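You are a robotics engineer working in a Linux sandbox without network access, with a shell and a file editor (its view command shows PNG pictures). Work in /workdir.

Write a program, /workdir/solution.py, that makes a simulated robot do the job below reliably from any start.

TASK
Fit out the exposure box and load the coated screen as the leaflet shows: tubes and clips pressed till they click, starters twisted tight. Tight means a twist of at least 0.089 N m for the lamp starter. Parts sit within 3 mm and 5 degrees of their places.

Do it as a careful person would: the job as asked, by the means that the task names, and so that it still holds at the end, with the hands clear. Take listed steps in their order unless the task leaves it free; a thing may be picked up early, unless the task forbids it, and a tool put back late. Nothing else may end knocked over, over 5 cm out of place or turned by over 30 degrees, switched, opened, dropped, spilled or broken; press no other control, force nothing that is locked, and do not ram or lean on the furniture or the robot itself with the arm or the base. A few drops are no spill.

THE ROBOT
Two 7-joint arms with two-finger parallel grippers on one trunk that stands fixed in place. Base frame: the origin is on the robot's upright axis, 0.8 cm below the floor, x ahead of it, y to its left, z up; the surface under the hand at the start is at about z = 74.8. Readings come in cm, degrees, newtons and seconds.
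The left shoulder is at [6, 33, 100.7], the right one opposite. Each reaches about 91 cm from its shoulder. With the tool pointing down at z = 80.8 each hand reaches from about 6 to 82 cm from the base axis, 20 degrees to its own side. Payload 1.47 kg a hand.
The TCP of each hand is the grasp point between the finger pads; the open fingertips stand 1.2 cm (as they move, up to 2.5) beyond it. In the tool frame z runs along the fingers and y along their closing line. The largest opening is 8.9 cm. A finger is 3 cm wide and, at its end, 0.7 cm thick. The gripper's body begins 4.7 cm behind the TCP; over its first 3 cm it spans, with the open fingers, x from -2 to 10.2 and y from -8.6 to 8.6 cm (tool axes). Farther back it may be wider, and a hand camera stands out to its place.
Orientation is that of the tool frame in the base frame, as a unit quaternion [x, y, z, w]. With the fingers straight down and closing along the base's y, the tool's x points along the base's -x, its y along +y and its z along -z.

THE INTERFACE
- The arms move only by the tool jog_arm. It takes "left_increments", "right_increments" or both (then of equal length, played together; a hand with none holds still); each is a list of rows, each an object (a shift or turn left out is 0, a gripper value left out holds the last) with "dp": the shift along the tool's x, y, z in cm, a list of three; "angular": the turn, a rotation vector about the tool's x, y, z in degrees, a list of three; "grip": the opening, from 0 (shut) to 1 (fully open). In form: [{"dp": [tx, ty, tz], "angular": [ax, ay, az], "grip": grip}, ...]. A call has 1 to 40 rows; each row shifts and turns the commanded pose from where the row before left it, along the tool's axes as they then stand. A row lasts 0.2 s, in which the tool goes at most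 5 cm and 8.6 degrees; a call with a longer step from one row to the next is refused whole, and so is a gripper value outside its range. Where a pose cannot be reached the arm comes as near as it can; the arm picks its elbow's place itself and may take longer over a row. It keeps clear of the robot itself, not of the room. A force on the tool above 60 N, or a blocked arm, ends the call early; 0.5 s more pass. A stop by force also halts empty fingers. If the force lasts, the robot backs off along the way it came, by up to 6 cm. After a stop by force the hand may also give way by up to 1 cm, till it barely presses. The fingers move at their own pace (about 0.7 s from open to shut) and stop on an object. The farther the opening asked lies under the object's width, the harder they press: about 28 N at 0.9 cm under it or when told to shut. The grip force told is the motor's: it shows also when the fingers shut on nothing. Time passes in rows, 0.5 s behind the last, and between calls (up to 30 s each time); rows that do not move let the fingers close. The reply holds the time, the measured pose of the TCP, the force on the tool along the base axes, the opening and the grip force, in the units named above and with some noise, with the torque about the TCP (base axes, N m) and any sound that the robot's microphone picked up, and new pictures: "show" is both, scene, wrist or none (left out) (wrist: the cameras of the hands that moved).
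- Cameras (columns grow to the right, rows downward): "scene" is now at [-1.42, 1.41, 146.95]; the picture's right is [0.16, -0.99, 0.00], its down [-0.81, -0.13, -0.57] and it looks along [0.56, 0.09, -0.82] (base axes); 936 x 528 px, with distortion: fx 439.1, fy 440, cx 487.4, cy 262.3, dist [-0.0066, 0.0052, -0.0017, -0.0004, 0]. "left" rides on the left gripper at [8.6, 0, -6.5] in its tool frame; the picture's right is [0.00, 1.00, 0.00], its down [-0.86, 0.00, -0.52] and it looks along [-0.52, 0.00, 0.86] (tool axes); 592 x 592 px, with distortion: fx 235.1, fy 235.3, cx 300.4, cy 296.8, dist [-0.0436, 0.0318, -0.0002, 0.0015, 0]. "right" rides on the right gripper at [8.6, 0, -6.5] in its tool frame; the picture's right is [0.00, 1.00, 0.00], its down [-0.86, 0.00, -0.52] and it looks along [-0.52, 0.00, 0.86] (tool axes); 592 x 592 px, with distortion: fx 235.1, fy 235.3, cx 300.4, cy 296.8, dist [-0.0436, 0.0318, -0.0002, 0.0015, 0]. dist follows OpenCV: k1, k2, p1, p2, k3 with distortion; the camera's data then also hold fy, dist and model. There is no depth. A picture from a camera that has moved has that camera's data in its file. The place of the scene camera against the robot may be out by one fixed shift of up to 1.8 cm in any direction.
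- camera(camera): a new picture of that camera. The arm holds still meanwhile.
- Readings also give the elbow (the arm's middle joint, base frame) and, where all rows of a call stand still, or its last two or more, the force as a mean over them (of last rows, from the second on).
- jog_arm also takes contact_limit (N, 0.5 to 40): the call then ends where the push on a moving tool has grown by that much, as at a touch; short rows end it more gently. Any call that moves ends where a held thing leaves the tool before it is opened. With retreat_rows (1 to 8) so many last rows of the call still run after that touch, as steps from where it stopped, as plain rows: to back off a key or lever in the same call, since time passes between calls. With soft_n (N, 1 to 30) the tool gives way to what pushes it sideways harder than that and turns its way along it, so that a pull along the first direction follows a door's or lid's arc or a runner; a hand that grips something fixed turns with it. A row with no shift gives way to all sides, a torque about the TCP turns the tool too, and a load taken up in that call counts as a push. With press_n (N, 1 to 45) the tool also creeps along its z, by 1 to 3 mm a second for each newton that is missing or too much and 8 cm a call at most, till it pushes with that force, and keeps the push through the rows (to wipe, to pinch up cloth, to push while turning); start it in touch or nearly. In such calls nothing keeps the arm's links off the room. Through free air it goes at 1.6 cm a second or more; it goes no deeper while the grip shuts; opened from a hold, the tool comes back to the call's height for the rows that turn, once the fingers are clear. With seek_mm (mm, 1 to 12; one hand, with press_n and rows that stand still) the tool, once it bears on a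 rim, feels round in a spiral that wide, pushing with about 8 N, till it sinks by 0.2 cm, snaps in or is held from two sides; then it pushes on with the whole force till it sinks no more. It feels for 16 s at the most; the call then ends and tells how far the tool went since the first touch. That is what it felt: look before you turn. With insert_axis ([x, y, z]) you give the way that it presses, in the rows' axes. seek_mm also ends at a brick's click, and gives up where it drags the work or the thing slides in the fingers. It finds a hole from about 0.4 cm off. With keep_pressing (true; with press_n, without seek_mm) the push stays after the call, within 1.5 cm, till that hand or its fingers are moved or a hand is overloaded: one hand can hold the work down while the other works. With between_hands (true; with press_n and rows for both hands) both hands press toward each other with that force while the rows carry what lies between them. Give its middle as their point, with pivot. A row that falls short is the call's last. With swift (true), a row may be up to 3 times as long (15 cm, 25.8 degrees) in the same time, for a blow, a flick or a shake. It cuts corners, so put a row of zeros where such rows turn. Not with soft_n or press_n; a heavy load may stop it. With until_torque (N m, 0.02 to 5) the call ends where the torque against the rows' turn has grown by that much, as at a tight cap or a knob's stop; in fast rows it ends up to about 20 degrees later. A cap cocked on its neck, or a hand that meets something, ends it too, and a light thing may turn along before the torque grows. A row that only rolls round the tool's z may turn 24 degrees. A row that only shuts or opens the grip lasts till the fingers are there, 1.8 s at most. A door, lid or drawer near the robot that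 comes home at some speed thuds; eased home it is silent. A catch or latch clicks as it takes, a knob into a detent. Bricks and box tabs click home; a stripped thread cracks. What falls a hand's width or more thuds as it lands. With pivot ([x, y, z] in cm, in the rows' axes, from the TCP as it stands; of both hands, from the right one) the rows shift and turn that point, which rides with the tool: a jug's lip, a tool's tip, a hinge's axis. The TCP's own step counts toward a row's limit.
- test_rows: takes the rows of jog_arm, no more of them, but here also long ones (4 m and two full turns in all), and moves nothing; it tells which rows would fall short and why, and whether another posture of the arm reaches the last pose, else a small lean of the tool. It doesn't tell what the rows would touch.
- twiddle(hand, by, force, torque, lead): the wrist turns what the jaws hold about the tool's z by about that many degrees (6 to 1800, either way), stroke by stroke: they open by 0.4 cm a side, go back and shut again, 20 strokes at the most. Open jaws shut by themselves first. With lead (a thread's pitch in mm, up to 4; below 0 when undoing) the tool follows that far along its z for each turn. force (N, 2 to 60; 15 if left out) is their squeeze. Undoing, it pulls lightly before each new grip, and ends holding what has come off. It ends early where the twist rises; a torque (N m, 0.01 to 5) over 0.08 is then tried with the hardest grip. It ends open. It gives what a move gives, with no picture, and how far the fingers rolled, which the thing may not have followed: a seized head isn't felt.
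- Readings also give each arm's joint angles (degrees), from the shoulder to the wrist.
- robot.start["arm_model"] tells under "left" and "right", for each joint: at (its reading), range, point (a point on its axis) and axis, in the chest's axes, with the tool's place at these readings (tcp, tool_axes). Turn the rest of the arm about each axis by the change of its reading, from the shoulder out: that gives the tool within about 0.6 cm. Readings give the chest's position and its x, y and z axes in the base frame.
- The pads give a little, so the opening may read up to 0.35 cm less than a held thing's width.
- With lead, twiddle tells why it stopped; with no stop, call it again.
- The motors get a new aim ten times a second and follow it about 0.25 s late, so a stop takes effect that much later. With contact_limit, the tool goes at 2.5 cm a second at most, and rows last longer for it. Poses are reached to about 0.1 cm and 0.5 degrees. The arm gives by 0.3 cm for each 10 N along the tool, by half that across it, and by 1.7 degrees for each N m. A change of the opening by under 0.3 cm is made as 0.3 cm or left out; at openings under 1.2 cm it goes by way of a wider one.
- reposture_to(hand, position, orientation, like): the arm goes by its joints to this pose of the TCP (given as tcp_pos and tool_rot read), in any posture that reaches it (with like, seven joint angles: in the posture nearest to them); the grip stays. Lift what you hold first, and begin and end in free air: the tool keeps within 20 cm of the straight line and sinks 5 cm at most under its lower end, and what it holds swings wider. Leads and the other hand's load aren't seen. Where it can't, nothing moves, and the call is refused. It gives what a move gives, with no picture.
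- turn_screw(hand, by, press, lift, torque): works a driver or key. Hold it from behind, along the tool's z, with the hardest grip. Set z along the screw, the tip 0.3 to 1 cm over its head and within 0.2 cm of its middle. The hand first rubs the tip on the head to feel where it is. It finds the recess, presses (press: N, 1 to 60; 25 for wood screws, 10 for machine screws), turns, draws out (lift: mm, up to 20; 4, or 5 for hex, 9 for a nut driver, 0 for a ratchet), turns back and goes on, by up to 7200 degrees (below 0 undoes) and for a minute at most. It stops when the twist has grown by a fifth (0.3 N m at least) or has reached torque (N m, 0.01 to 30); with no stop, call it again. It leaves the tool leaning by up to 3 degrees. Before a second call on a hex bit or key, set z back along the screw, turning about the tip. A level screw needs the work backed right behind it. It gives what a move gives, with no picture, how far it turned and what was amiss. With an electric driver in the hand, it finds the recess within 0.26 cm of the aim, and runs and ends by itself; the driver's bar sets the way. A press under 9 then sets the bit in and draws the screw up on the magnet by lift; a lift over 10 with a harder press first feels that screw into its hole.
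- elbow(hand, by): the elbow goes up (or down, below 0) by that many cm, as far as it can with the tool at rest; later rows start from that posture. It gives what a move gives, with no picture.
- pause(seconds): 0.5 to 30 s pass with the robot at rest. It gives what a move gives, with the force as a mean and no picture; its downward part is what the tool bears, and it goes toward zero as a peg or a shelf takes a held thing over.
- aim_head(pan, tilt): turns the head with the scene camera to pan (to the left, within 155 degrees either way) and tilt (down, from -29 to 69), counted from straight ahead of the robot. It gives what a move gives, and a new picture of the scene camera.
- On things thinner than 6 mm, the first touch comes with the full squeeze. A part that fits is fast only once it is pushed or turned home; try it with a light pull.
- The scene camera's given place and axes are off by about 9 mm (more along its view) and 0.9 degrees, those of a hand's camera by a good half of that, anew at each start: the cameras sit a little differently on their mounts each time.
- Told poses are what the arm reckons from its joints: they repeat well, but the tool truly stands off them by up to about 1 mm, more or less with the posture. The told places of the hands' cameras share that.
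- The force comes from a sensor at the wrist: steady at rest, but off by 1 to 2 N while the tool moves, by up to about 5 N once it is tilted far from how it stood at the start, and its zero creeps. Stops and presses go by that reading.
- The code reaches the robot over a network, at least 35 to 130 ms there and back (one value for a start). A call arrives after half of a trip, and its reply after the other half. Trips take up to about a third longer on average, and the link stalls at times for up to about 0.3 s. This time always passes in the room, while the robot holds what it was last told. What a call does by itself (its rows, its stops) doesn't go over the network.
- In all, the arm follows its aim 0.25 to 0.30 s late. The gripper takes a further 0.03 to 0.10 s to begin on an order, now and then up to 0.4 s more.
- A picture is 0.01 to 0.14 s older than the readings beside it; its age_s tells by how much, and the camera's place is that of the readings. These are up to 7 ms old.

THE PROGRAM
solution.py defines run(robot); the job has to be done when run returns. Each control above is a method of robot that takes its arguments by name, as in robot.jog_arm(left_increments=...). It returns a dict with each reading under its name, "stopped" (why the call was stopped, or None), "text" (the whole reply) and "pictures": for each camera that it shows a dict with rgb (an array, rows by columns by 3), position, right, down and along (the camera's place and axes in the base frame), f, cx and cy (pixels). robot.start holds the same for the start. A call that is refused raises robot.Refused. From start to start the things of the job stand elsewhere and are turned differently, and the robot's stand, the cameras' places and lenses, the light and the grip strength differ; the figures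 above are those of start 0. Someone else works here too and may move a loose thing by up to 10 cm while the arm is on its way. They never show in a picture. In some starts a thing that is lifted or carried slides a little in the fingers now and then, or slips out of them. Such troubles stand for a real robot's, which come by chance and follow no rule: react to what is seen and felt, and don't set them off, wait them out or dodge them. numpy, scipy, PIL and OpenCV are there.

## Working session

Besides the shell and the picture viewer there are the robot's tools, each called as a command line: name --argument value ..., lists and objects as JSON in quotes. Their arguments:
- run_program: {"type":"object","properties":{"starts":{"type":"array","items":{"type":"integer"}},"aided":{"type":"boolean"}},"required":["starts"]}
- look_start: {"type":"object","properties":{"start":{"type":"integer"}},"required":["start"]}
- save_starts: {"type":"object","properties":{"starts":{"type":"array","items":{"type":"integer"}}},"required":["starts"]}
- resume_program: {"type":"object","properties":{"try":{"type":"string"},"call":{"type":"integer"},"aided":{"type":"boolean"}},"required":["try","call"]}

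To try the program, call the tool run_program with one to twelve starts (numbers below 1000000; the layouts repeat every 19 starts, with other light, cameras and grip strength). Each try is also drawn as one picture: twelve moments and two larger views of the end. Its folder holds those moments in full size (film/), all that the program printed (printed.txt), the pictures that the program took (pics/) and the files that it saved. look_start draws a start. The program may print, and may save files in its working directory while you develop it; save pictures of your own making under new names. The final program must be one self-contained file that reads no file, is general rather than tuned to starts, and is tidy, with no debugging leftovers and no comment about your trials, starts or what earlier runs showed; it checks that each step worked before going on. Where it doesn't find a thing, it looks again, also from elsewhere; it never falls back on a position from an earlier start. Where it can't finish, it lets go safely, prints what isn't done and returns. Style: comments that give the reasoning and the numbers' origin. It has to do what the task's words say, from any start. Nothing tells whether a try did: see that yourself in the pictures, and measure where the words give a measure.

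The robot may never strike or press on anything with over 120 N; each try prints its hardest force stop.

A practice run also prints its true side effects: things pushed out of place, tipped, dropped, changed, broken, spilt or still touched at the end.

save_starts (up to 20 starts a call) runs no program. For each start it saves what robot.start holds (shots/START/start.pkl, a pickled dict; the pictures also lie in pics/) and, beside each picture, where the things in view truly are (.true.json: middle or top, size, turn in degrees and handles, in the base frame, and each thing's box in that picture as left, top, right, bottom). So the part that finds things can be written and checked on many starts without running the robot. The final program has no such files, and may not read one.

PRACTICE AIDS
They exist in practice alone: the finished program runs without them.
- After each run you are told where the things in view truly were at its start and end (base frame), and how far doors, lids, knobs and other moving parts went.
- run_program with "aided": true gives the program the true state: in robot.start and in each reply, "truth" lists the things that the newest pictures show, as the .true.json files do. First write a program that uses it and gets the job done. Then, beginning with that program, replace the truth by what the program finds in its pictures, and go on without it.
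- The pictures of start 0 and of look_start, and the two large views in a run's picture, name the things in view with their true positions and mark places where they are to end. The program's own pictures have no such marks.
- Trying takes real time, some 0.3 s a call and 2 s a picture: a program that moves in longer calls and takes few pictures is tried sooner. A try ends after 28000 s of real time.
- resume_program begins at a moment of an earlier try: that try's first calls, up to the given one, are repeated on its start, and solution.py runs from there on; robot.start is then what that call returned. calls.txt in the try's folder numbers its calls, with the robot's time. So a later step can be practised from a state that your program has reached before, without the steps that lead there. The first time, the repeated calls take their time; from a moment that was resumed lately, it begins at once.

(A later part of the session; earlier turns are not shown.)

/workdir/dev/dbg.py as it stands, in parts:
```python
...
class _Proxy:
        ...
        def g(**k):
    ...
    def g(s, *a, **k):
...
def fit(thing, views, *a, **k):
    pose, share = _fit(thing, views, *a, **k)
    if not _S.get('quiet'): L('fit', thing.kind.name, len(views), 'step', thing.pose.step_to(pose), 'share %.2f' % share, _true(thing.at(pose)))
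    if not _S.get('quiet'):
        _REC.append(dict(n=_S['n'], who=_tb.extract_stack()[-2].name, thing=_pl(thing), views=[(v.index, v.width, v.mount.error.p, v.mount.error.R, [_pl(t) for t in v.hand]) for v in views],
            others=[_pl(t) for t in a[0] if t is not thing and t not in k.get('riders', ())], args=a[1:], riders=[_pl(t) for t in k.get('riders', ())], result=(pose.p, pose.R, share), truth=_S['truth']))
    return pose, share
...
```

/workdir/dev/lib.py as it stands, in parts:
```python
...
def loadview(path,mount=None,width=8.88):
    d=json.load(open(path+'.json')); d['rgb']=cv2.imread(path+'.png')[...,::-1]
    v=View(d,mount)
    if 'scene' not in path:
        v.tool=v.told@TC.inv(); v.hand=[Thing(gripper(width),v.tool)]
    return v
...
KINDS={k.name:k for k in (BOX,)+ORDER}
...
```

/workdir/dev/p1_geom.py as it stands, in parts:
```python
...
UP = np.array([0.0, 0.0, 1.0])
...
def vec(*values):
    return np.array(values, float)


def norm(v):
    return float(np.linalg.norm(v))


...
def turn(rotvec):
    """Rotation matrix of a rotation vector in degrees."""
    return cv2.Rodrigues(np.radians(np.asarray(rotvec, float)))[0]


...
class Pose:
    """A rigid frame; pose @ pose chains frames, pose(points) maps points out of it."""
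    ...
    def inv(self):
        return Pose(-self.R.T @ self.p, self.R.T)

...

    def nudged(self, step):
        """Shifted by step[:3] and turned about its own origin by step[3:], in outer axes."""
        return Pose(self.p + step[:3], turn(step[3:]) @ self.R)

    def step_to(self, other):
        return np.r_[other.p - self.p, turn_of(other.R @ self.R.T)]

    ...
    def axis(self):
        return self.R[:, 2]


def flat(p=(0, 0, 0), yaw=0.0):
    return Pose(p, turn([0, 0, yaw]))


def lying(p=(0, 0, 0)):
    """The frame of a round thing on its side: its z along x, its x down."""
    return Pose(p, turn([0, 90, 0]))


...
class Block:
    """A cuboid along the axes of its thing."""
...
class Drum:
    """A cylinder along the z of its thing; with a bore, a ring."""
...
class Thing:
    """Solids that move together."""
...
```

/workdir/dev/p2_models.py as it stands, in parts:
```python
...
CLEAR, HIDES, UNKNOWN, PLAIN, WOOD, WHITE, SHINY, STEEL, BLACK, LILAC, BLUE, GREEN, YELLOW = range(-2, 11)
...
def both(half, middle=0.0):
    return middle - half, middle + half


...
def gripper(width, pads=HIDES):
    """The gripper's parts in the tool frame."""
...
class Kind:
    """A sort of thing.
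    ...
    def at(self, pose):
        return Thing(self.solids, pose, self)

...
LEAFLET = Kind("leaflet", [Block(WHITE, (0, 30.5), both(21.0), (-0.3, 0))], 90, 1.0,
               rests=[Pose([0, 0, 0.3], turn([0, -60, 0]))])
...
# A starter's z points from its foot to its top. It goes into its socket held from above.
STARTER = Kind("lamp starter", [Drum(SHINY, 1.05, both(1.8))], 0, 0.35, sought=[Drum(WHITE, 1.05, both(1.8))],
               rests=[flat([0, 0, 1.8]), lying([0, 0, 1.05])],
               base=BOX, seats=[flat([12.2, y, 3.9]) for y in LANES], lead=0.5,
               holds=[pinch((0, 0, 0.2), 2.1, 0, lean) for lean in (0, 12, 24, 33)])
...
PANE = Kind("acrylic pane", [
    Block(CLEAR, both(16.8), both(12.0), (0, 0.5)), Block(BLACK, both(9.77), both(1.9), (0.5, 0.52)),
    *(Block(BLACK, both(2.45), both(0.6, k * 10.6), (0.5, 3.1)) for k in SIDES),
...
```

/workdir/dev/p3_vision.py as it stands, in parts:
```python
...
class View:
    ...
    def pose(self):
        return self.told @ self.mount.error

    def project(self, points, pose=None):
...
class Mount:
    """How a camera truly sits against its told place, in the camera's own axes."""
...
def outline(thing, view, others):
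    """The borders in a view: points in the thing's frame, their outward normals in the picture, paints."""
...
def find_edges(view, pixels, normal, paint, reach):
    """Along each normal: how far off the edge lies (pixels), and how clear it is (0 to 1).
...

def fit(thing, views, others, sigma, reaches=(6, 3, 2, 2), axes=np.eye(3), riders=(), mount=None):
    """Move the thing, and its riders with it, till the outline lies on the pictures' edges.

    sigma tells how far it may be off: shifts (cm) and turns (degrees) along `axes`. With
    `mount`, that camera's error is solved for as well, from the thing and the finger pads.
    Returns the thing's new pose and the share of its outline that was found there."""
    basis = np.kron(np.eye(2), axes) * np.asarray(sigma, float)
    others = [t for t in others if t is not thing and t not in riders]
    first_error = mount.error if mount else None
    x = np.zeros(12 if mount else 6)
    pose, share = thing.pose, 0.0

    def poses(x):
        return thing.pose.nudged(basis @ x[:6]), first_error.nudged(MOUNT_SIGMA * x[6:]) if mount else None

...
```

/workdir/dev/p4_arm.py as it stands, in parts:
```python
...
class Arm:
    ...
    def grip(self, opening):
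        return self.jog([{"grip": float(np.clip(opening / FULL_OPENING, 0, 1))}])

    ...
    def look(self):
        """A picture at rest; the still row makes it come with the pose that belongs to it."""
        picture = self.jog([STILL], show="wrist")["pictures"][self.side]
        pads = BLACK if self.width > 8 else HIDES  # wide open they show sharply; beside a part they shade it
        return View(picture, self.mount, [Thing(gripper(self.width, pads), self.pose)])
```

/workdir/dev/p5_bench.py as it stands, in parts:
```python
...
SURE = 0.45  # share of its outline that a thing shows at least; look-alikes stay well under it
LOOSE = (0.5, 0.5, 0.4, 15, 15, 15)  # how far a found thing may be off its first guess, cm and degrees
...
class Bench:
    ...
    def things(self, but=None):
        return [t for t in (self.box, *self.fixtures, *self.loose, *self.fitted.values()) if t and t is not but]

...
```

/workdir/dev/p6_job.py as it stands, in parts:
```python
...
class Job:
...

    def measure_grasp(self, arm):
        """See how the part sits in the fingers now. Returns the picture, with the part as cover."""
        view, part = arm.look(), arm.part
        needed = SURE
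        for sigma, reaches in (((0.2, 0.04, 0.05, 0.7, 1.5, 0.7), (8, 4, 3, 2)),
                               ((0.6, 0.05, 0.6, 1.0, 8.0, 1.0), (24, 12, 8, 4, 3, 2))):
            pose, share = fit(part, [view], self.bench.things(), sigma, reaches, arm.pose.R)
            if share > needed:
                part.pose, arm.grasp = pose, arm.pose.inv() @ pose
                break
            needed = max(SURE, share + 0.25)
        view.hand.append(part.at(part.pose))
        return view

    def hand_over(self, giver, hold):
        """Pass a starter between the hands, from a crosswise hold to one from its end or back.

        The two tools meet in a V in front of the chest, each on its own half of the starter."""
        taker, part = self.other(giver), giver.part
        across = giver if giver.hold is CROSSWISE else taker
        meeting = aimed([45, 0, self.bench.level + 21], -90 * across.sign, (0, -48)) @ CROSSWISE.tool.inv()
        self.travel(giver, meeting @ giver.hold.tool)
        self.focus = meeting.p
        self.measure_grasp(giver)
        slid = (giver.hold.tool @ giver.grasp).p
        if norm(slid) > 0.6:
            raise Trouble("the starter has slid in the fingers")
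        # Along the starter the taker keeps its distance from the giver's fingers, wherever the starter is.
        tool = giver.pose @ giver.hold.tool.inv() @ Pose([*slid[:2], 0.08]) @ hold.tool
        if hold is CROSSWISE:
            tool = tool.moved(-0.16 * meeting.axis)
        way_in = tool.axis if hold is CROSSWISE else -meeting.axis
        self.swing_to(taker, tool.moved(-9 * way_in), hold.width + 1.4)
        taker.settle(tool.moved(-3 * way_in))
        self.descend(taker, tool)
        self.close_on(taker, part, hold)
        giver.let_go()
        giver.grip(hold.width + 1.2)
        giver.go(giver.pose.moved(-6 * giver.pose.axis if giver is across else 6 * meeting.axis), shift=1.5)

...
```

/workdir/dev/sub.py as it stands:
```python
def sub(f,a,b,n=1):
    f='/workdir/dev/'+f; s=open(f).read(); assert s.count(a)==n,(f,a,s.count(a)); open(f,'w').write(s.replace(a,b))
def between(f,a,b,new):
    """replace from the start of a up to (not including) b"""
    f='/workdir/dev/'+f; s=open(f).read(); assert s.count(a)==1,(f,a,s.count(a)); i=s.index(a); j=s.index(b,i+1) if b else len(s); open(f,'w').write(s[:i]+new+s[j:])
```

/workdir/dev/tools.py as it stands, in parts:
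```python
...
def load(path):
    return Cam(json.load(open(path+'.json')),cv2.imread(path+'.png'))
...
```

```bash
cd /workdir && cat >> dev/lib.py <<'EOF'

class Rec:
    """fits recorded by dbg.py"""
    def __init__(s,run):
        s.dir=run if os.path.isdir(run) else _d+'/../data/'+run
        s.fits=pickle.load(open(s.dir+'/fits.pkl','rb'))
        s.pics=sorted((g[:-4] for g in glob.glob(s.dir+'/pics/*.png') if '/000_' not in g),key=lambda g:int(os.path.basename(g).split('_')[0]))
    def thing(s,t):
        K=dict(KINDS,leaflet=LEAFLET); return K[t[0]].at(Pose(t[1],t[2])) if t[0] else None
    def view(s,v):
        i,w,p,R,hand=v; m=Mount(); m.error=Pose(p,R); view=loadview(s.pics[i-1],m,w); view.tool=Pose(*hand[0][1:])
        view.hand=[Thing(gripper(w),view.tool)]+[s.thing(t) for t in hand[1:]]; view.path=s.pics[i-1]; return view
    def get(s,f):
        return s.thing(f['thing']),[s.view(v) for v in f['views']],[t for t in map(s.thing,f['others']) if t],[s.thing(t) for t in f['riders']]
def terr(f,thing):
    T=f['truth']; c=thing.pose(thing.hull.middle); C=[t for t in T if t['name']==thing.kind.name]
    return min((c-t['centre'] for t in C),key=norm) if C else np.full(3,np.nan)
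def show(view,things,others=(),k=2,reach=2,box=None):
    im=cv2.resize(view.rgb[...,::-1].astype(np.uint8),None,fx=k,fy=k,interpolation=cv2.INTER_CUBIC)
    for t in things:
        l,n,p=outline(t,view,list(others)+list(things))
        if not len(l): continue
        px=view.project(t.pose(l)); off,cl=find_edges(view,px,n,p,reach)
        for q,nn,o,c in zip(px,n,off,cl):
            cv2.circle(im,tuple(((q+.5)*k).astype(int)),1,(0,255,0) if c>.5 and abs(o)<1 else (0,0,255),-1)
    return im if box is None else im[int(box[1]*k):int(box[3]*k),int(box[0]*k):int(box[2]*k)]
def tile(ims,cols,out='/workdir/tmp/a.png'):
    ims=list(ims)
    while len(ims)%cols: ims.append(ims[0]*0)
    cv2.imwrite(out,np.vstack([np.hstack(ims[i:i+cols]) for i in range(0,len(ims),cols)]))
EOF
cat > dev/keep.sh <<'EOF'
#!/bin/bash
# keep.sh 024 -> copies runs/024_start* (pics, fits, log) to data/
cd /workdir; for d in runs/$1_start*; do n=data/$(basename $d); mkdir -p $n; cp -r $d/pics $d/fits.pkl $d/log.txt $n/ 2>/dev/null; done; df -h /workdir | tail -1
EOF
chmod +x dev/keep.sh; dev/keep.sh 024; rm -rf data/r20; grep -A12 "===== acrylic" runs/024_start0/log.txt | cut -c1-150
export OMP_NUM_THREADS=1 OPENBLAS_NUM_THREADS=1; cat > /tmp/t6.py <<'EOF'
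import sys; sys.path.insert(0,'/workdir/dev')
from lib import *
ims=[]
for s in (0,20):
    R=Rec(f'024_start{s}'); f=[f for f in R.fits if f['who']=='follow_box' and f['result'][2]<SURE][0]
    t,V,O,Ri=R.get(f); ims.append(show(V[0],[t]+Ri+V[0].hand[1:],O,k=1.3))
tile(ims,2)
EOF
python3 /tmp/t6.py
```

```text
/dev/vda        252G  2.5G   79G   3% /
[458 763 p65]  ===== acrylic pane
[458 763 p65]  pick acrylic pane@[35.3  63.09 75.41] opt(left c0.2 lean0 op2.8 [35.3  63.09 75.41])
[460 769 p66]   fit acrylic pane 1 step [-0.11 -0.16  0.01  0.17  0.87 -0.3 ] share 0.67 err [-0.08 -0.07 -0.03]
[462 774 p67]   fit acrylic pane 1 step [ 0.05  0.06  0.03 -0.2  -0.23  0.27] share 0.79 err [-0.04 -0.01 -0.  ]
[462 774 p67]   fit acrylic pane 2 step [ 0.02 -0.    0.02  0.11 -0.02 -0.13] share 0.75 err [-0.03 -0.01  0.02]
[470 782 p67]   close_on left acrylic pane@[35.26 62.99 75.47] 
[471 783 p67]    => w 1.20 F [-0.69 -0.19  0.51] j [-47.  22.  10. 121.  -7.  38.  58.]
[472 784 p67]  place opt(left c1.1 lean0 op2.8 [46.59 22.12 81.06]) P[0.  0.  6.2]
[474 789 p68]   fit acrylic pane 1 step [-0.05  0.03  0.05 -0.19 -0.01 -0.07] share 0.46 err [-0.02  0.04  0.04] tilt 1
[474 789 p68]   fit exposure box 1 step [-0.01  0.03  0.01  0.    0.   -0.09] share 0.39 err [-0.02  0.05  0.07]
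[474 789 p68]   TROUBLE the box is not where it was
[474 789 p68]  empty_hands
[476 801 p68]   STOPPED jog_arm  the force on the tool changed by as much as was asked; the commanded 
```

View /workdir/tmp/a.png

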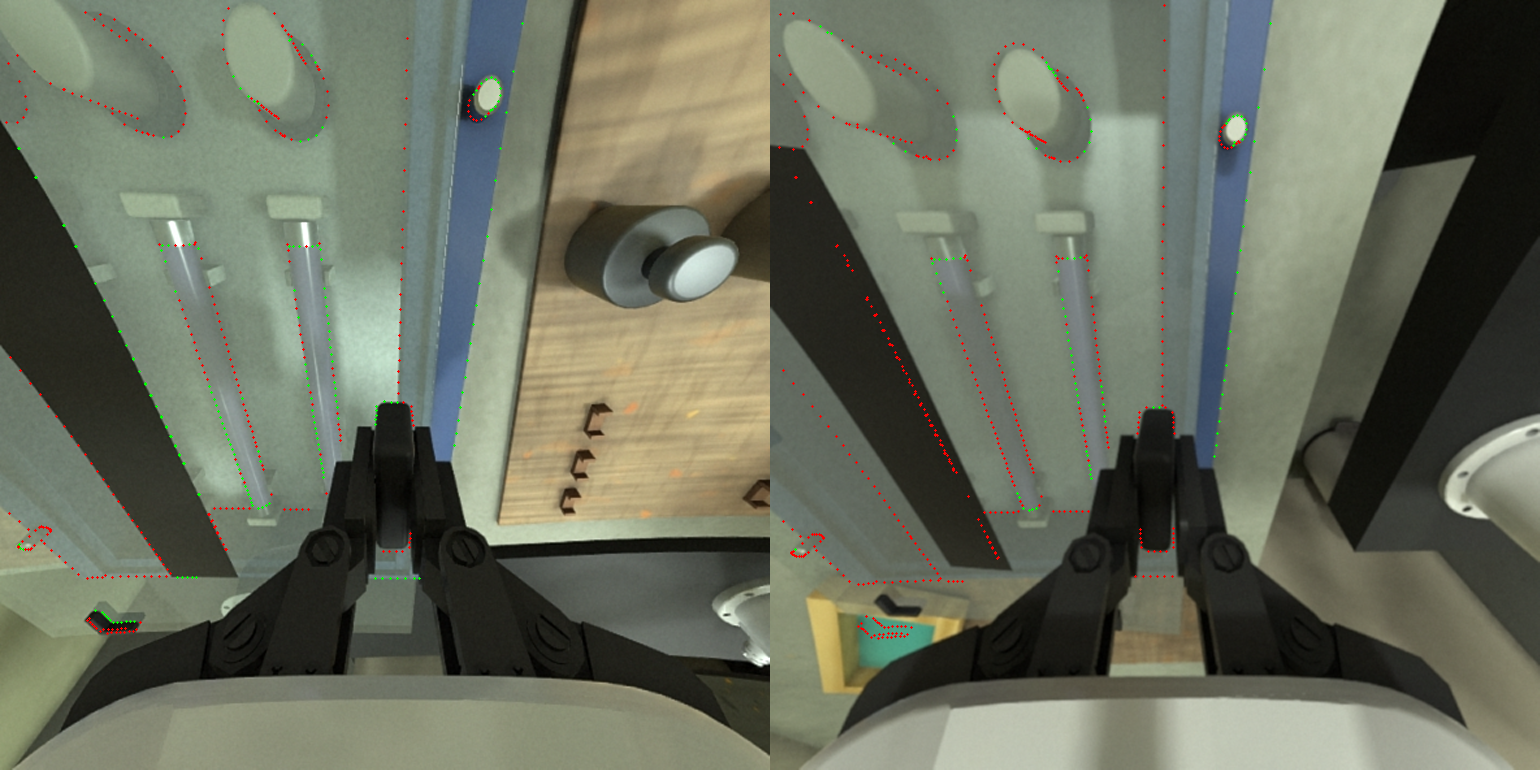

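```bash
cd /workdir && for s in 0 20 22 25; do echo S$s; grep -A1 "place opt.*6.2\]$" runs/024_start$s/log.txt | grep "fit acrylic" | cut -c1-150; done; grep -B4 -A3 -m1 "place opt.*6.2\]$" runs/024_start20/log.txt | cut -c1-150;  grep -h TEXT runs/024_start*/log.txt | cut -c14-250 | sort | uniq -c | sort -rn | head; python3 - <<'EOF'
import pickle
F=pickle.load(open('/workdir/data/024_start20/fits.pkl','rb'))
f=[f for f in F if f['who']=='measure_grasp' and f['thing'][0]=='acrylic pane'][0]
print([t for t in f['truth'] if 'pane' in t['name']][0])
EOF
```

```text
S0
[474 789 p68]   fit acrylic pane 1 step [-0.05  0.03  0.05 -0.19 -0.01 -0.07] share 0.46 err [-0.02  0.04  0.04] tilt 1
[500 843 p74]   fit acrylic pane 1 step [-0.03  0.   -0.   -0.17 -0.2  -0.32] share 0.46 err [-0.07  0.01  0.06] tilt 1
[526 897 p80]   fit acrylic pane 1 step [-0.07  0.03  0.04 -0.21 -0.17 -0.09] share 0.46 err [-0.08  0.06  0.12] tilt 1
[551 950 p86]   fit acrylic pane 1 step [-0.07  0.04  0.05 -0.2  -0.1  -0.02] share 0.47 err [-0.15  0.05  0.1 ] tilt 1
[577 1003 p92]   fit acrylic pane 1 step [-0.09  0.04  0.05 -0.24 -0.06  0.38] share 0.36 err [-0.11  0.04 -0.01] tilt 1
[613 1086 p103]   fit acrylic pane 1 step [-0.01  0.01  0.   -0.14 -0.24 -0.13] share 0.50 err [-0.02  0.06  0.12]
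S20
[362 609 p60]   fit acrylic pane 1 step [-0.    0.03  0.   -0.15  0.04 -0.05] share 0.03 err [0.08 0.27 0.57] tilt 5
[388 668 p66]   fit acrylic pane 1 step [-0.    0.01 -0.   -0.23  0.03 -0.01] share 0.04 err [0.11 0.18 0.86] tilt 5
[414 729 p72]   fit acrylic pane 1 step [-0.    0.03 -0.   -0.56  0.1  -0.08] share 0.05 err [0.09 0.27 0.71] tilt 5
[440 788 p78]   fit acrylic pane 1 step [-0.   -0.   -0.   -0.29  0.03 -0.01] share 0.04 err [0.06 0.14 0.85] tilt 6
[466 848 p84]   fit acrylic pane 1 step [-0.01  0.03 -0.01  1.68 -0.1  -0.49] share 0.06 err [0.05 0.07 0.52] tilt 4
[492 908 p90]   fit acrylic pane 1 step [-0.    0.02 -0.   -0.5   0.09 -0.07] share 0.06 err [0.12 0.17 0.68] tilt 5
[518 968 p96]   fit acrylic pane 1 step [-0.    0.01 -0.   -0.43  0.07 -0.04] share 0.07 err [0.13 0.21 0.74] tilt 5
S22
[473 813 p65]   fit acrylic pane 1 step [-0.05  0.01  0.01  0.02 -0.43  0.11] share 0.48 err [-0.15 -0.01  0.11] tilt 1
[500 872 p71]   fit acrylic pane 1 step [-0.03  0.02 -0.   -0.01 -0.32  0.34] share 0.44 err [-0.14 -0.    0.03] tilt 1
[526 928 p77]   fit acrylic pane 1 step [-0.06  0.03 -0.   -0.09 -0.44  0.14] share 0.43 err [-0.16  0.01  0.14] tilt 1
[552 985 p83]   fit acrylic pane 1 step [-0.04  0.    0.03 -0.05 -0.27 -0.29] share 0.43 err [-0.06  0.01  0.16] tilt 1
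[576 1039 p89]   fit acrylic pane 1 step [-0.03  0.03 -0.02 -0.16 -0.62  0.47] share 0.48 err [-0.07 -0.03  0.1 ] tilt 1
[601 1094 p95]   fit acrylic pane 1 step [-0.03  0.03 -0.02 -0.17 -0.6   0.41] share 0.48 err [-0.07 -0.03  0.11] tilt 1
[627 1150 p101]   fit acrylic pane 1 step [-0.06  0.02  0.01 -0.01 -0.3   0.15] share 0.47 err [-0.18 -0.05  0.11] tilt 1
S25
[383 617 p63]   fit acrylic pane 1 step [ 0.03 -0.04 -0.05 -0.7   0.13  0.51] share 0.28 err [ 0.01 -0.03  0.17] tilt 1
[409 676 p69]   fit acrylic pane 1 step [ 0.03 -0.03 -0.06 -0.39  0.05  0.51] share 0.49 err [-0.01  0.03  0.06] tilt 1
[434 733 p75]   fit acrylic pane 1 step [ 0.01 -0.02 -0.02 -0.34  0.04  0.21] share 0.59 err [0.05 0.06 0.13] tilt 1
[460 792 p81]   fit acrylic pane 1 step [ 0.    0.01 -0.01 -0.35 -0.04  0.2 ] share 0.54 err [0.   0.05 0.11] tilt 1
[488 853 p87]   fit acrylic pane 1 step [ 0.03 -0.02 -0.06 -0.54  0.05  0.35] share 0.44 err [0.03 0.09 0.14] tilt 1
[514 911 p93]   fit acrylic pane 1 step [ 0.01 -0.01 -0.01 -0.07  0.05  0.24] share 0.52 err [0.01 0.08 0.02] tilt 1
[541 971 p99]   fit acrylic pane 1 step [-0.01 -0.02  0.01 -0.02 -0.06  0.03] share 0.57 err [ 0.01 -0.02 -0.03] tilt 1
[350 590 p59]   fit acrylic pane 1 step [-0.01 -0.1   0.02  0.06  0.27  0.08] share 0.74 err [-0.04 -0.11 -0.04]
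[350 590 p59]   fit acrylic pane 2 step [ 0.01  0.05  0.   -0.12 -0.19  0.1 ] share 0.64 err [-0.04 -0.06 -0.03]
[358 598 p59]   close_on left acrylic pane@[43.43 61.35 73.82] 
[359 599 p59]    => w 1.20 F [0.4 0.  0.4] j [-15.  34. -16. 107.  12.  42.  50.]
[360 601 p59]  place opt(left c1.3 lean0 op2.8 [48.72 20.78 79.5 ]) P[0.  0.  6.2]
[362 609 p60]   fit acrylic pane 1 step [-0.    0.03  0.   -0.15  0.04 -0.05] share 0.03 err [0.08 0.27 0.57] tilt 5
[362 609 p60]   fit acrylic pane 1 step [-0.01  0.24 -0.57 -0.67  0.35 -0.79] share 0.38 err [ 0.08  0.5  -0.  ] tilt 5
[362 609 p60]   fit exposure box 1 step [ 0.03  0.02 -0.03  0.    0.   -0.07] share 0.27 err [ 0.05 -0.01 -0.03]
      1      TEXT the right tool went since the first touch: [0.01, -0.04, -0.48]
      1      TEXT the right tool went since the first touch: [-0.12, -0.19, -0.57]
      1      TEXT the right tool went since the first touch: [-0.02, -0.1, -0.52]
      1      TEXT the left tool went since the first touch: [0.15, 0.03, 0.01]
      1      TEXT the left tool went since the first touch: [-0.21, -0.06, -0.08]
      1      TEXT the left tool went since the first touch: [-0.16, 0.18, -0.08]
      1      TEXT the left tool went since the first touch: [-0.16, -0.13, 0.01]
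      1      TEXT the left tool went since the first touch: [-0.15, 0.04, -0.49]
      1      TEXT the left tool went since the first touch: [-0.08, 0.0, -0.52]
      1      TEXT the left tool went since the first touch: [-0.06, -0.04, -0.53]
{'name': 'acrylic pane', 'centre': [48.7, 20.5, 84.4], 'size': [33.6, 24.0, 3.1], 'yaw': 89.0, 'tilt': 5, 'foot_top_z': [81.8, 87.0]}
```

```bash
cd /workdir && for s in 0 20 22 25; do echo S$s; sed -n '/===== lamp starter/,/===== acrylic/p' runs/024_start$s/log.txt | grep -v "fit exposure\|fit pane\|fit steel\|press P\|close_on\|seat_starter\|check_seated\|click False" | grep "pick\|=> [TF]\|TROUBLE\|seek\|turn_over\|share 0.[0-4]\|heard" | cut -c1-200; done
```

```text
S0
[163 275 p33]  pick lamp starter@[44.12 -5.3  77.17] opt(left c0.1 lean0 op3.7 [44.12 -5.3  77.17])
[208 338 p37]    => True off [-0.03  0.01 -0.17] F [-0.6   0.94  3.8 ] M [-0.11 -0.08  0.23]
[213 343 p39]  pick lamp starter@[ 55.23 -17.56  76.5 ] opt(right c0.1 lean0 op3.7 [ 55.23 -17.56  76.5 ])
[241 402 p43]   fit lamp starter 1 step [ 0.02  0.01 -0.    0.01  0.02  0.  ] share 0.40 err [ 0.07  0.09 -0.02] tilt 7
[241 402 p43]   fit lamp starter 1 step [-0.2  -0.08 -0.12 -2.25  5.12  0.07] share 0.48 err [-0.15  0.   -0.13] tilt 7
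[243 407 p44]   fit lamp starter 1 step [ 0.06  0.03 -0.    0.    0.03  0.  ] share 0.32 err [ 0.09  0.03 -0.03] tilt 7
[243 407 p44]   fit lamp starter 1 step [-0.01  0.01  0.34  0.93 -1.74 -0.01] share 0.37 err [0.02 0.   0.31] tilt 7
[253 424 p44]     seek: ['the left tool went since the first touch: [-0.21, -0.06, -0.08]', 'stopped in row 3 (left hand): it sank and bears again, or is held from two sides; the commanded pose is now
[268 441 p44]    => True off [-0.04  0.12 -0.17] F [-0.4   0.51  4.7 ] M [-0.01 -0.02  0.27]
[275 449 p46]  pick lamp starter@[45.07 -8.96 76.58] opt(left c1.3 lean5 op5.2 [45.07 -8.96 76.58])
[306 496 p50]  pick lamp starter@[ 38.01 -11.33  76.55] opt(right c1.6 lean0 op3.7 [ 38.01 -11.33  76.55])
[335 558 p54]   fit lamp starter 1 step [ 0.15  0.07 -0.01 -0.02  0.07 -0.  ] share 0.49 err [0.11 0.09 0.15] tilt 179
[371 609 p55]     seek: ['the left tool went since the first touch: [0.15, 0.03, 0.01]', 'stopped in row 3 (left hand): it sank and bears again, or is held from two sides; the commanded pose is now th
[372 610 p55]    => False off [ 0.34  0.32 -0.01] F [-0.16  0.65 -0.3 ] M [-0.07  0.03 -0.01]
[373 612 p55]   turn_over left
[400 658 p58]  pick lamp starter@[ 38.05 -11.31  76.54] opt(right c2.1 lean0 op3.7 [ 38.05 -11.31  76.54])
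[427 715 p62]   fit lamp starter 1 step [ 0.11  0.05 -0.01  0.01  0.04 -0.  ] share 0.46 err [0.09 0.05 0.07] tilt 5
[429 720 p63]   fit lamp starter 1 step [-0.03 -0.02  0.   -0.    0.03 -0.  ] share 0.36 err [0.14 0.11 0.01] tilt 5
[438 740 p63]     seek: ['the left tool went since the first touch: [-0.06, -0.04, -0.53]', 'stopped in row 3 (left hand): it sank and bears again, or is held from two sides; the commanded pose is now
[453 758 p63]    => True off [ 0.07  0.15 -0.14] F [-0.81 -1.19  3.2 ] M [-0.02  0.    0.23]
S20
[175 300 p33]  pick lamp starter@[48.94 -2.83 75.6 ] opt(left c0.0 lean0 op3.7 [48.94 -2.83 75.6 ])
[219 370 p37]    => True off [-0.09 -0.02 -0.18] F [1.69 0.51 2.8 ] M [ 0.03 -0.09  0.53]
[224 376 p39]  pick lamp starter@[48.84 -8.29 75.56] opt(left c0.2 lean0 op3.7 [48.84 -8.29 75.56])
[240 401 p42]   fit lamp starter 1 step [-0.09 -0.03  0.   -0.06  0.18 -0.  ] share 0.46 err [-0.06  0.04 -0.07]
[251 423 p43]     seek: ['the left tool went since the first touch: [-0.15, 0.04, -0.49]', 'stopped in row 3 (left hand): it sank and bears again, or is held from two sides; the commanded pose is now 
[266 440 p43]    => True off [-0.22 -0.12 -0.14] F [1.9 0.2 2.4] M [ 0.06 -0.05  0.46]
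[271 446 p45]  pick lamp starter@[ 47.07 -11.53  74.94] opt(left c0.1 lean0 op3.7 [ 47.07 -11.53  74.94])
[275 456 p47]   fit lamp starter 1 step [ 0.02  0.35  0.   -0.   -0.    0.32] share 0.03 err [-7.06  6.46  0.05] tilt 90
[275 456 p47]   TROUBLE the lamp starter is not where it was
[282 478 p50]  pick lamp starter@[ 54.22 -17.71  74.92] opt(right c0.2 lean0 op3.7 [ 54.22 -17.71  74.92])
[310 534 p54]   fit lamp starter 1 step [ 0.16  0.04 -0.01 -0.03  0.12  0.  ] share 0.37 err [0.11 0.02 0.09] tilt 5
[310 534 p54]   fit lamp starter 1 step [-0.12 -0.03 -0.23 -0.94  3.91  0.01] share 0.46 err [-0.17 -0.04 -0.12] tilt 5
[312 538 p55]   fit lamp starter 1 step [-0.08 -0.02  0.   -0.04  0.08  0.  ] share 0.49 err [-0.04 -0.03  0.03] tilt 5
[337 568 p55]    => True off [-0.04  0.15 -0.04] F [1.09 0.7  4.5 ] M [ 0.13 -0.12  0.37]
S22
[158 289 p33]  pick lamp starter@[ 57.92 -14.18  76.  ] opt(right c0.0 lean0 op3.7 [ 57.92 -14.18  76.  ])
[175 325 p36]   fit lamp starter 1 step [-0.   -0.   -0.   -0.09  0.02  0.  ] share 0.49 err [-0.05 -0.03 -0.12]
[186 343 p37]     seek: ['the right tool went since the first touch: [-0.02, -0.1, -0.52]', 'stopped in row 3 (right hand): it sank and bears again, or is held from two sides; the commanded pose is no
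[201 362 p37]    => True off [-0.16  0.02 -0.23] F [-1.31  0.8   3.6 ] M [ 0.13 -0.06  0.5 ]
[206 368 p39]  pick lamp starter@[57.86 -8.15 75.33] opt(right c0.2 lean0 op3.7 [57.86 -8.15 75.33])
[222 394 p42]   fit lamp starter 1 step [-0.    0.04  0.05 -0.12 -0.    0.  ] share 0.35 err [0.01 0.12 0.17] tilt 139
[235 426 p44]   fit lamp starter 1 step [-0.01 -0.01 -0.   -0.03  0.03  0.  ] share 0.43 err [0.08 0.01 0.14] tilt 179
[270 476 p44]     seek: ['the left tool went since the first touch: [-0.16, -0.13, 0.01]', 'stopped in row 3 (left hand): it sank and bears again, or is held from two sides; the commanded pose is now 
[271 477 p44]    => False off [-0.1   0.05 -0.12] F [0.57 1.01 0.1 ] M [-0.08  0.02 -0.  ]
[272 479 p44]   turn_over left
[284 507 p46]     fit lamp starter 1 step [-0.06  0.01  0.   -0.04 -0.15  0.04] share 0.40 err [-0.08  0.06  0.13] tilt 90
[298 527 p47]  pick lamp starter@[ 56.61 -19.41  76.  ] opt(right c0.0 lean0 op3.7 [ 56.61 -19.41  76.  ])
[344 592 p51]    => True off [-0.16 -0.01 -0.22] F [-1.43 -0.28  4.7 ] M [ 0.01 -0.2   0.47]
[350 599 p53]  pick lamp starter@[ 50.54 -18.63  75.33] opt(right c2.3 lean0 op3.7 [ 50.54 -18.63  75.33])
[377 661 p57]   fit lamp starter 1 step [ 0.05  0.06 -0.01 -0.08  0.06  0.  ] share 0.46 err [-0.01  0.11  0.07] tilt 5
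[379 665 p58]   fit lamp starter 1 step [-0.15 -0.17  0.01 -0.16  0.16 -0.  ] share 0.48 err [-0.1  -0.09  0.11] tilt 5
[414 725 p58]     seek: ['the left tool went since the first touch: [-0.16, 0.18, -0.08]']
[415 726 p58]    => False off [-0.23 -0.15 -0.05] F [ 2.05  0.12 11.3 ] M [ 0.03  0.02 -0.02]
[425 745 p60]   fit lamp starter 1 step [ 0.    0.01 -0.    0.01 -0.03 -0.  ] share 0.36 err [-0.07  0.    0.04]
[425 745 p60]   fit lamp starter 1 step [ 0.15  0.18  0.03  1.91 -1.57 -0.  ] share 0.47 err [0.07 0.18 0.07]
[433 756 p60]     seek: ['the left tool went since the first touch: [-0.08, 0.0, -0.52]', 'stopped in row 3 (left hand): it sank and bears again, or is held from two sides; the commanded pose is now t
[449 776 p60]    => True off [-0.1  -0.02 -0.13] F [0.7 1.1 4.4] M [0.01 0.05 0.27]
S25
[196 325 p37]  pick lamp starter@[55.93 -2.31 77.29] opt(left c0.0 lean0 op3.7 [55.93 -2.31 77.29])
[237 384 p41]    => True off [-0.03  0.06 -0.16] F [ 1.3 -0.2  3.4] M [0.07 0.14 0.22]
[242 389 p43]  pick lamp starter@[57.02 -6.63 76.56] opt(left c3.2 lean0 op2.7 [57.02 -6.63 76.56])
[258 419 p46]   fit lamp starter 1 step [-0.   -0.03  0.04 -0.02 -0.01 -0.01] share 0.29 err [ 0.03  0.13 -0.04] tilt 42
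[258 419 p46]   fit lamp starter 1 step [ 0.    0.18 -0.06 -1.32  0.05  0.05] share 0.26 err [ 0.03  0.33 -0.13] tilt 42
[266 434 p46]   heard: thud
[274 451 p48]   fit lamp starter 1 step [-0.   -0.02 -0.   -0.1   0.   -0.  ] share 0.46 err [ 0.02 -0.13 -0.15] tilt 1
[284 465 p48]     seek: ['the right tool went since the first touch: [-0.12, -0.19, -0.57]', 'stopped in row 3 (right hand): it sank and bears again, or is held from two sides; the commanded pose is n
[299 483 p48]    => True off [-0.   -0.28 -0.23] F [-0.8   1.61  2.4 ] M [0.08 0.11 0.38]
[305 490 p50]  pick lamp starter@[ 56.46 -10.85  76.59] opt(right c0.8 lean0 op5.2 [ 56.46 -10.85  76.59])
[307 494 p51]   fit lamp starter 1 step [ 0.77  0.06 -0.02 -0.12 -0.01 -0.17] share 0.11 err [ 11.03 -10.5   -0.73]
[307 494 p51]   TROUBLE the lamp starter is not where it was
[313 510 p54]  pick lamp starter@[46.16 -0.27 77.27] opt(right c0.1 lean0 op3.7 [46.16 -0.27 77.27])
[331 538 p58]   fit lamp starter 1 step [-0.   -0.06  0.   -0.13 -0.    0.  ] share 0.45 err [-0.04 -0.12 -0.15]
[331 538 p58]   fit lamp starter 1 step [ 0.    0.07  0.08  0.12 -0.   -0.  ] share 0.37 err [-0.03  0.01 -0.07]
[340 554 p58]     seek: ['the right tool went since the first touch: [0.01, -0.04, -0.48]', 'stopped in row 3 (right hand): it sank and bears again, or is held from two sides; the commanded pose is no
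[355 571 p58]    => True off [-0.02 -0.05 -0.21] F [-0.68  1.51  4.2 ] M [-0.17  0.09  0.33]
```

```bash
cd /workdir && export OMP_NUM_THREADS=1 OPENBLAS_NUM_THREADS=1; cat > dev/slips.py <<'EOF'
import sys; sys.path.insert(0,'/workdir/dev')
from lib import *
for d in sorted(glob.glob(f'/workdir/data/{sys.argv[1]}_start*')):
    R=Rec(d); last=-1; n=0
    for f in R.fits:
        if f['who']=='measure_grasp' and f['n']!=last:
            last=f['n']; n+=1; t=R.thing(f['thing']); tool=Pose(*f['views'][0][4][0][1:]); e=terr(f,t)@tool.R
            e2=terr(f,t.at(Pose(*f['result'][:2])))@tool.R
            if max(norm(e),norm(e2))>0.22: print(d[-7:],f['n'],t.kind.name,'prior',e,'after',e2,'%.2f'%f['result'][2])
    print(d[-7:],n)
EOF
python3 dev/slips.py 024 | grep -v "start20.*pane"; sed -n '/^\[242 /,/^\[274 /p' runs/024_start25/log.txt | cut -c1-140 | tail -14
```

```text
_start0 323 lamp starter prior [-0.21  0.12  0.02] after [-0.19  0.12  0.03] 0.55
_start0 28
start20 20
start22 274 lamp starter prior [ 0.17 -0.   -0.16] after [ 0.06 -0.   -0.17] 0.56
start22 423 lamp starter prior [-0.24 -0.03 -0.06] after [-0.12 -0.04 -0.06] 0.59
start22 28
start25 272 lamp starter prior [-0.02  0.03  0.18] after [-0.19  0.03  0.17] 0.65
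start25 383 acrylic pane prior [ 0.01  0.02 -0.22] after [ 0.03 -0.01 -0.17] 0.28
start25 22
[246 401 p45]   fit lamp starter 1 step [-0.05  0.03  0.01 -0.02  0.   -0.17] share 0.78 err [-0.04 -0.05 -0.01] tilt 90
[246 401 p45]   fit lamp starter 2 step [-0.02 -0.1   0.11 -1.71  0.31 -0.11] share 0.91 err [-0.06 -0.16  0.1 ] tilt 90
[254 408 p45]   close_on left lamp starter@[57.14 -6.76 76.7 ] 
[255 410 p45]    => w 2.21 F [-1.7 -0.9  2.6] j [ 34.  49.   8.  76.  -7.  56. -58.]
[256 411 p45]  hand_over left 
[258 419 p46]   fit lamp starter 1 step [-0.   -0.03  0.04 -0.02 -0.01 -0.01] share 0.29 err [ 0.03  0.13 -0.04] tilt 42
[258 419 p46]   fit lamp starter 1 step [ 0.    0.18 -0.06 -1.32  0.05  0.05] share 0.26 err [ 0.03  0.33 -0.13] tilt 42
[264 431 p46]   close_on right lamp starter@[45.03 -2.45 95.82] 
[265 433 p46]    => w 2.08 F [-1.1  0.   0.1] j [ 64.  -9. -40. 132.  47.  46. -97.]
[266 434 p46]   heard: thud
[267 435 p46]  place opt(right c1.2 lean0 op2.7 [60.23  8.96 78.83]) P[12.2  6.2  3.9]
[272 446 p47]   fit lamp starter 1 step [-0.01 -0.17  0.01 -0.1  -0.01 -0.  ] share 0.65 err [ 0.02 -0.19 -0.17] tilt 1
[272 446 p47]   fit exposure box 1 step [-0.05  0.02  0.04  0.   -0.    0.06] share 0.83 err [-0.08  0.02  0.07]
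[274 451 p48]   fit lamp starter 1 step [-0.   -0.02 -0.   -0.1   0.   -0.  ] share 0.46 err [ 0.02 -0.13 -0.15] tilt 1
```

```bash
cd /workdir && export OMP_NUM_THREADS=1 OPENBLAS_NUM_THREADS=1; cat > dev/pic.py <<'EOF'
"""pic.py run box k cols n1 n2 ... : pictures by p-number, with the last fit made on each drawn in"""
import sys; sys.path.insert(0,'/workdir/dev')
from lib import *
box=list(map(int,sys.argv[1].split(','))); k=float(sys.argv[2]); cols=int(sys.argv[3]); ims=[]
for a in sys.argv[4:]:
    if '_' in a: R=Rec(a); continue
    n=int(a); F=[f for f in R.fits if f['views'][-1][0]==n and f['who']!='review']
    G=[f for f in F if f['who']!='follow_box'] or F
    if G:
        f=max(G,key=lambda f:f['result'][2]); t,V,O,Ri=R.get(f); im=show(V[-1],[t.at(Pose(*f['result'][:2]))],O+Ri,k,box=box)
    else: im=show(loadview(R.pics[n-1]),[],k=k,box=box)
    im=np.ascontiguousarray(im); cv2.putText(im,a,(3,14),0,0.5,(0,255,255),1); ims.append(im)
tile(ims,cols)
EOF
python3 dev/pic.py 200,200,400,440 1.8 3 024_start25 45 46 47
```

```text
(no output)
```

View /workdir/tmp/a.png

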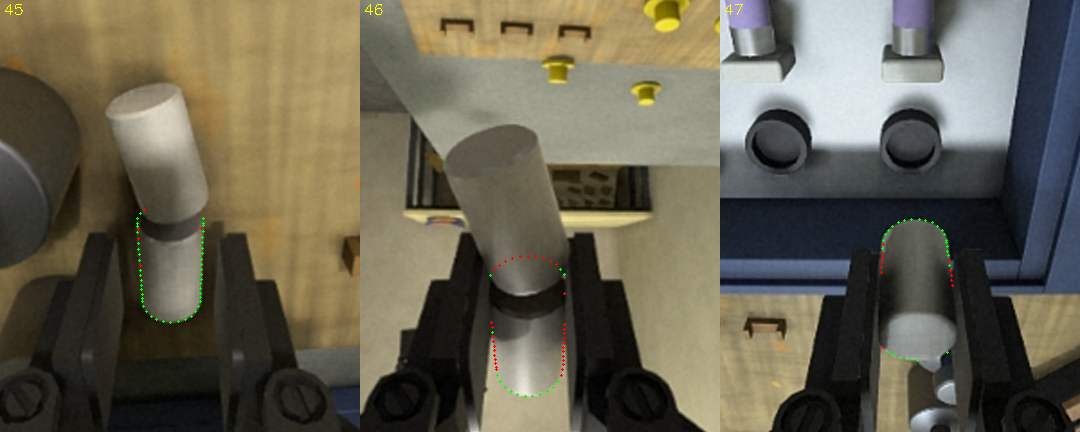

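```bash
cd /workdir && export OMP_NUM_THREADS=1 OPENBLAS_NUM_THREADS=1; cat > /tmp/t7.py <<'EOF'
import sys; sys.path.insert(0,'/workdir/dev')
from lib import *
D=[]
for d in sorted(glob.glob(f'/workdir/data/024_start*')):
    R=Rec(d)
    for f in R.fits:
        if f['who']=='locate' and len(f['views'])==2 and f['thing'][0]=='lamp starter': D.append((f,*R.get(f)))
for name,sol in (('old',STARTER.solids),('ch.1',[Drum(SHINY,1.06,both(1.7)),Drum(SHINY,0.96,both(1.8))]),('ch.15',[Drum(SHINY,1.07,both(1.65)),Drum(SHINY,0.92,both(1.8))]),('ch.1b',[Drum(SHINY,1.08,both(1.7)),Drum(SHINY,0.98,both(1.8))]),('short',[Drum(SHINY,1.07,both(1.72))])):
    E={0:[],1:[]}
    for f,t,V,O,_ in D:
        up=abs(t.pose.axis[2])>.7
        p,sh=fit(Thing(sol,t.pose,STARTER),V,O,LOOSE,(4,3,2,2)); R=V[-1].tool.R; ax=p.axis@R
        E[int(up)].append([*(terr(f,t.at(p))@R),np.degrees(np.arctan(ax[0]/ax[2])) if up else np.degrees(p.axis[2])*np.sign(ax[0]),sh])
    for k in E: print(name,k,len(E[k]),np.mean(E[k],0),np.std(E[k],0))
EOF
python3 /tmp/t7.py
```

```text
old 0 8 [-0.01  0.01 -0.06  4.57  0.81] [0.08 0.03 0.04 1.53 0.05]
old 1 7 [-0.04 -0.06  0.06 -1.83  0.74] [0.03 0.03 0.04 0.59 0.05]
ch.1 0 8 [ 0.01  0.01 -0.07  1.75  0.85] [0.05 0.03 0.04 1.21 0.06]
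ch.1 1 7 [-0.02 -0.06 -0.02  0.38  0.8 ] [0.02 0.03 0.04 0.6  0.04]
ch.15 0 8 [ 0.02  0.02 -0.07 -0.65  0.82] [0.04 0.03 0.03 1.08 0.07]
ch.15 1 7 [-0.03 -0.06 -0.03  1.73  0.78] [0.02 0.03 0.05 0.53 0.04]
ch.1b 0 8 [-0.01  0.01 -0.04  2.44  0.85] [0.05 0.03 0.03 0.79 0.06]
ch.1b 1 7 [-0.04 -0.06  0.01 -0.05  0.78] [0.03 0.03 0.04 0.57 0.04]
short 0 8 [ 0.01  0.01 -0.06  2.5   0.86] [0.04 0.03 0.03 0.7  0.07]
short 1 7 [-0.04 -0.06  0.02 -0.76  0.78] [0.03 0.03 0.05 0.7  0.05]
```

```bash
cd /workdir && cat > /tmp/e1.py <<'EOF'
import sys; sys.path.insert(0,'/workdir/dev')
from sub import *
# ---- models
sub('p2_models.py','''STARTER = Kind("lamp starter", [Drum(SHINY, 1.05, both(1.8))], 0, 0.35, sought=[Drum(WHITE, 1.05, both(1.8))],
               rests=[flat([0, 0, 1.8]), lying([0, 0, 1.05])],''','''STARTER = Kind("lamp starter", [Drum(SHINY, 1.07, both(1.68)), Drum(SHINY, 0.95, both(1.8))], 0, 0.35,
               sought=[Drum(WHITE, 1.07, both(1.8))], rests=[flat([0, 0, 1.8]), lying([0, 0, 1.07])],''')
sub('p2_models.py','Block(CLEAR, both(16.8), both(12.0), (0, 0.5))','Block(PLAIN, both(16.8), both(12.0), (0, 0.5))')
sub('p1_geom.py','''    def nudged(self, step):
        """Shifted by step[:3] and turned about its own origin by step[3:], in outer axes."""
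        return Pose(self.p + step[:3], turn(step[3:]) @ self.R)
''','''    def nudged(self, step, pivot=None):
        """Shifted by step[:3] and turned by step[3:] about the pivot or its own origin, in outer axes."""
        pivot, R = self.p if pivot is None else pivot, turn(step[3:])
        return Pose(pivot + R @ (self.p - pivot) + step[:3], R @ self.R)
''')
# ---- fit about a pivot
sub('p3_vision.py','reaches=(6, 3, 2, 2), axes=np.eye(3), riders=()','reaches=(6, 3, 2, 2), about=None, riders=()')
sub('p3_vision.py','''shifts (cm) and turns (degrees) along `axes`. With
    `mount`, that camera's''','''shifts (cm) and turns (degrees), in the frame `about` if one is
    given. With `mount`, that camera's''')
sub('p3_vision.py','''    basis = np.kron(np.eye(2), axes) * np.asarray(sigma, float)''','''    about = about or Pose(thing.pose.p)
    basis = np.kron(np.eye(2), about.R) * np.asarray(sigma, float)''')
sub('p3_vision.py','thing.pose.nudged(basis @ x[:6]), first','thing.pose.nudged(basis @ x[:6], about.p), first')
between('p6_job.py','    def measure_grasp(','    def hand_over(','''    def measure_grasp(self, arm):
        """See how the part sits in the fingers now. Returns the picture, with the part as cover.

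        The pads fix it along the tool's y. It can slide between them and turn about that axis,
        and if it is held off its middle it sags, by up to 6 degrees in a weak grip."""
        view, part, tool = arm.look(), arm.part, arm.pose
        pinched, others = tool @ Pose([0, 0, 1.5]), self.bench.things()
        sag = np.cross(UP, part.pose.p - pinched.p) / 10  # for each degree of sag at a lever of 10 cm
        sigma = vec(0.2, 0.04, 0.05, 0.7, 1.5, 0.7) + np.r_[0, 0, 0, np.abs(sag @ tool.R)]
        pose, share = fit(part, [view], others, sigma, (8, 4, 3, 2), pinched)
        if share < 1.5 * SURE:
            steps = [np.r_[ahead * tool.R[:, 0] - down * UP, 0, 0, 0] for ahead in (-0.6, 0, 0.6) for down in (0, 0.6)]
            steps += [np.r_[0, 0, 0, degrees * sag] for degrees in (2, 4, 6, 8) if norm(sag) > 0.3]
            steps += [np.r_[0, 0, 0, degrees * tool.R[:, 1]] for degrees in (-8, -4, 4, 8)]
            other, better = max((fit(part.at(part.pose.nudged(step, pinched.p)), [view], others, sigma, (8, 4, 3, 2),
                                     pinched) for step in steps), key=lambda result: result[1])
            if better > share + 0.25:  # of so many tries, some beat the true one a little by chance
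                pose, share = other, better
        if share > SURE:
            part.pose, arm.grasp = pose, tool.inv() @ pose
        view.hand.append(part.at(part.pose))
        return view

''')
EOF
python3 /tmp/e1.py; export OMP_NUM_THREADS=1 OPENBLAS_NUM_THREADS=1; cat > dev/tgrasp.py <<'EOF'
"""replay measure_grasp offline: tgrasp.py run kindword"""
import sys,time; sys.path.insert(0,'/workdir/dev')
from lib import *
import lib
class O: pass
shares=[]; f0=lib.fit
def f1(*a,**k):
    r=f0(*a,**k); shares.append(r[1]); return r
lib.fit=f1
E=[]
for d in sorted(glob.glob(f'/workdir/data/{sys.argv[1]}*')):
    R=Rec(d); last=-1; n=0
    for f in R.fits:
        if f['who']=='measure_grasp' and f['n']!=last and sys.argv[2] in f['thing'][0]:
            last=f['n']; n+=1
            if len(sys.argv)>3 and n>int(sys.argv[3]): break
            t,V,Ot,_=R.get(f); v=V[0]; v.hand=v.hand[:1]; a=O(); a.look=lambda:v; a.part=t; a.pose=v.tool; a.grasp=v.tool.inv()@t.pose; j=O(); j.bench=O(); j.bench.things=lambda:Ot
            e0=terr(f,t)@v.tool.R; shares.clear(); t0=time.time(); p0=t.pose; Job.measure_grasp(j,a); e=terr(f,t)@v.tool.R; E.append(np.r_[e0,e])
            if len(sys.argv)>3 or norm(e)>.22: print(d[-7:],'p%d'%f['views'][0][0],e0,e,p0.step_to(t.pose)[3:]@v.tool.R,'%.2f %.2f'%(shares[0],max(shares)),'%.1fs'%(time.time()-t0))
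print(len(E),np.sqrt(np.nanmean(np.square(E),0)))
EOF
python3 dev/tgrasp.py 024 acrylic 3; python3 dev/tgrasp.py 024 starter;  python3 dev/tgrasp.py 024 tube
```

```text
_start0 p68 [ 0.03 -0.    0.01] [ 0.06 -0.02 -0.07] [0.35 0.2  0.24] 0.78 0.78 0.0s
_start0 p74 [-0.04  0.   -0.06] [-0.01 -0.01 -0.04] [-0.16  0.16  0.19] 0.82 0.82 0.0s
_start0 p80 [-0.01 -0.02 -0.07] [-0.01 -0.04 -0.14] [0.28 0.32 0.2 ] 0.73 0.73 0.0s
start20 p60 [-0.25 -0.07 -0.57] [-0.32 -0.05  0.03] [-3.27 -0.21 -0.1 ] 0.75 0.75 0.0s
start20 p66 [-0.17 -0.1  -0.87] [-0.21 -0.06 -0.08] [-4.14  0.06 -0.03] 0.59 0.81 0.6s
start20 p72 [-0.24 -0.07 -0.71] [-0.31 -0.05 -0.05] [-3.58 -0.12  0.05] 0.70 0.70 0.1s
start22 p65 [-0.07  0.06 -0.1 ] [-0.07  0.07 -0.11] [-0.02  0.37 -0.01] 0.67 0.67 0.6s
start22 p71 [-0.09  0.06 -0.04] [-0.02  0.07 -0.02] [ 0.06  0.2  -0.21] 0.61 0.63 0.7s
start22 p77 [-0.07  0.06 -0.14] [-0.07  0.06 -0.13] [0.11 0.27 0.04] 0.64 0.64 0.7s
start25 p63 [ 0.01  0.02 -0.22] [-0.    0.02 -0.07] [ 0.85  0.26 -0.02] 0.82 0.82 0.0s
start25 p69 [-0.04  0.05 -0.12] [ 0.05  0.04 -0.  ] [ 0.6   0.05 -0.26] 0.84 0.84 0.0s
start25 p75 [-0.08 -0.04 -0.15] [-0.1  -0.03 -0.1 ] [ 0.27  0.16 -0.01] 0.86 0.86 0.0s
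12 [0.12 0.05 0.38 0.15 0.05 0.08]
start25 p47 [-0.02  0.03  0.18] [-0.22  0.03  0.15] [ 0.03  7.41 -0.  ] 0.57 0.84 0.2s
45 [0.1  0.04 0.1  0.08 0.04 0.09]
26 [0.04 0.04 0.07 0.04 0.04 0.07]
```

```bash
cd /workdir && export OMP_NUM_THREADS=1 OPENBLAS_NUM_THREADS=1; cat > /tmp/t8.py <<'EOF'
import sys,time; sys.path.insert(0,'/workdir/dev')
from lib import *
class O: pass
ims=[]
for run,n in (('024_start20',60),('024_start22',71)):
    R=Rec(run); f=[f for f in R.fits if f['who']=='measure_grasp' and f['views'][0][0]==n][0]
    t,V,Ot,_=R.get(f); v=V[0]; v.hand=v.hand[:1]; a=O(); a.look=lambda:v; a.part=t; a.pose=v.tool; j=O(); j.bench=O(); j.bench.things=lambda:Ot
    Job.measure_grasp(j,a); v.hand=v.hand[:1]; ims.append(show(v,[t],Ot,2,box=(0,80,380,520)))
tile(ims,2)
EOF
python3 /tmp/t8.py
```

```text
(no output)
```

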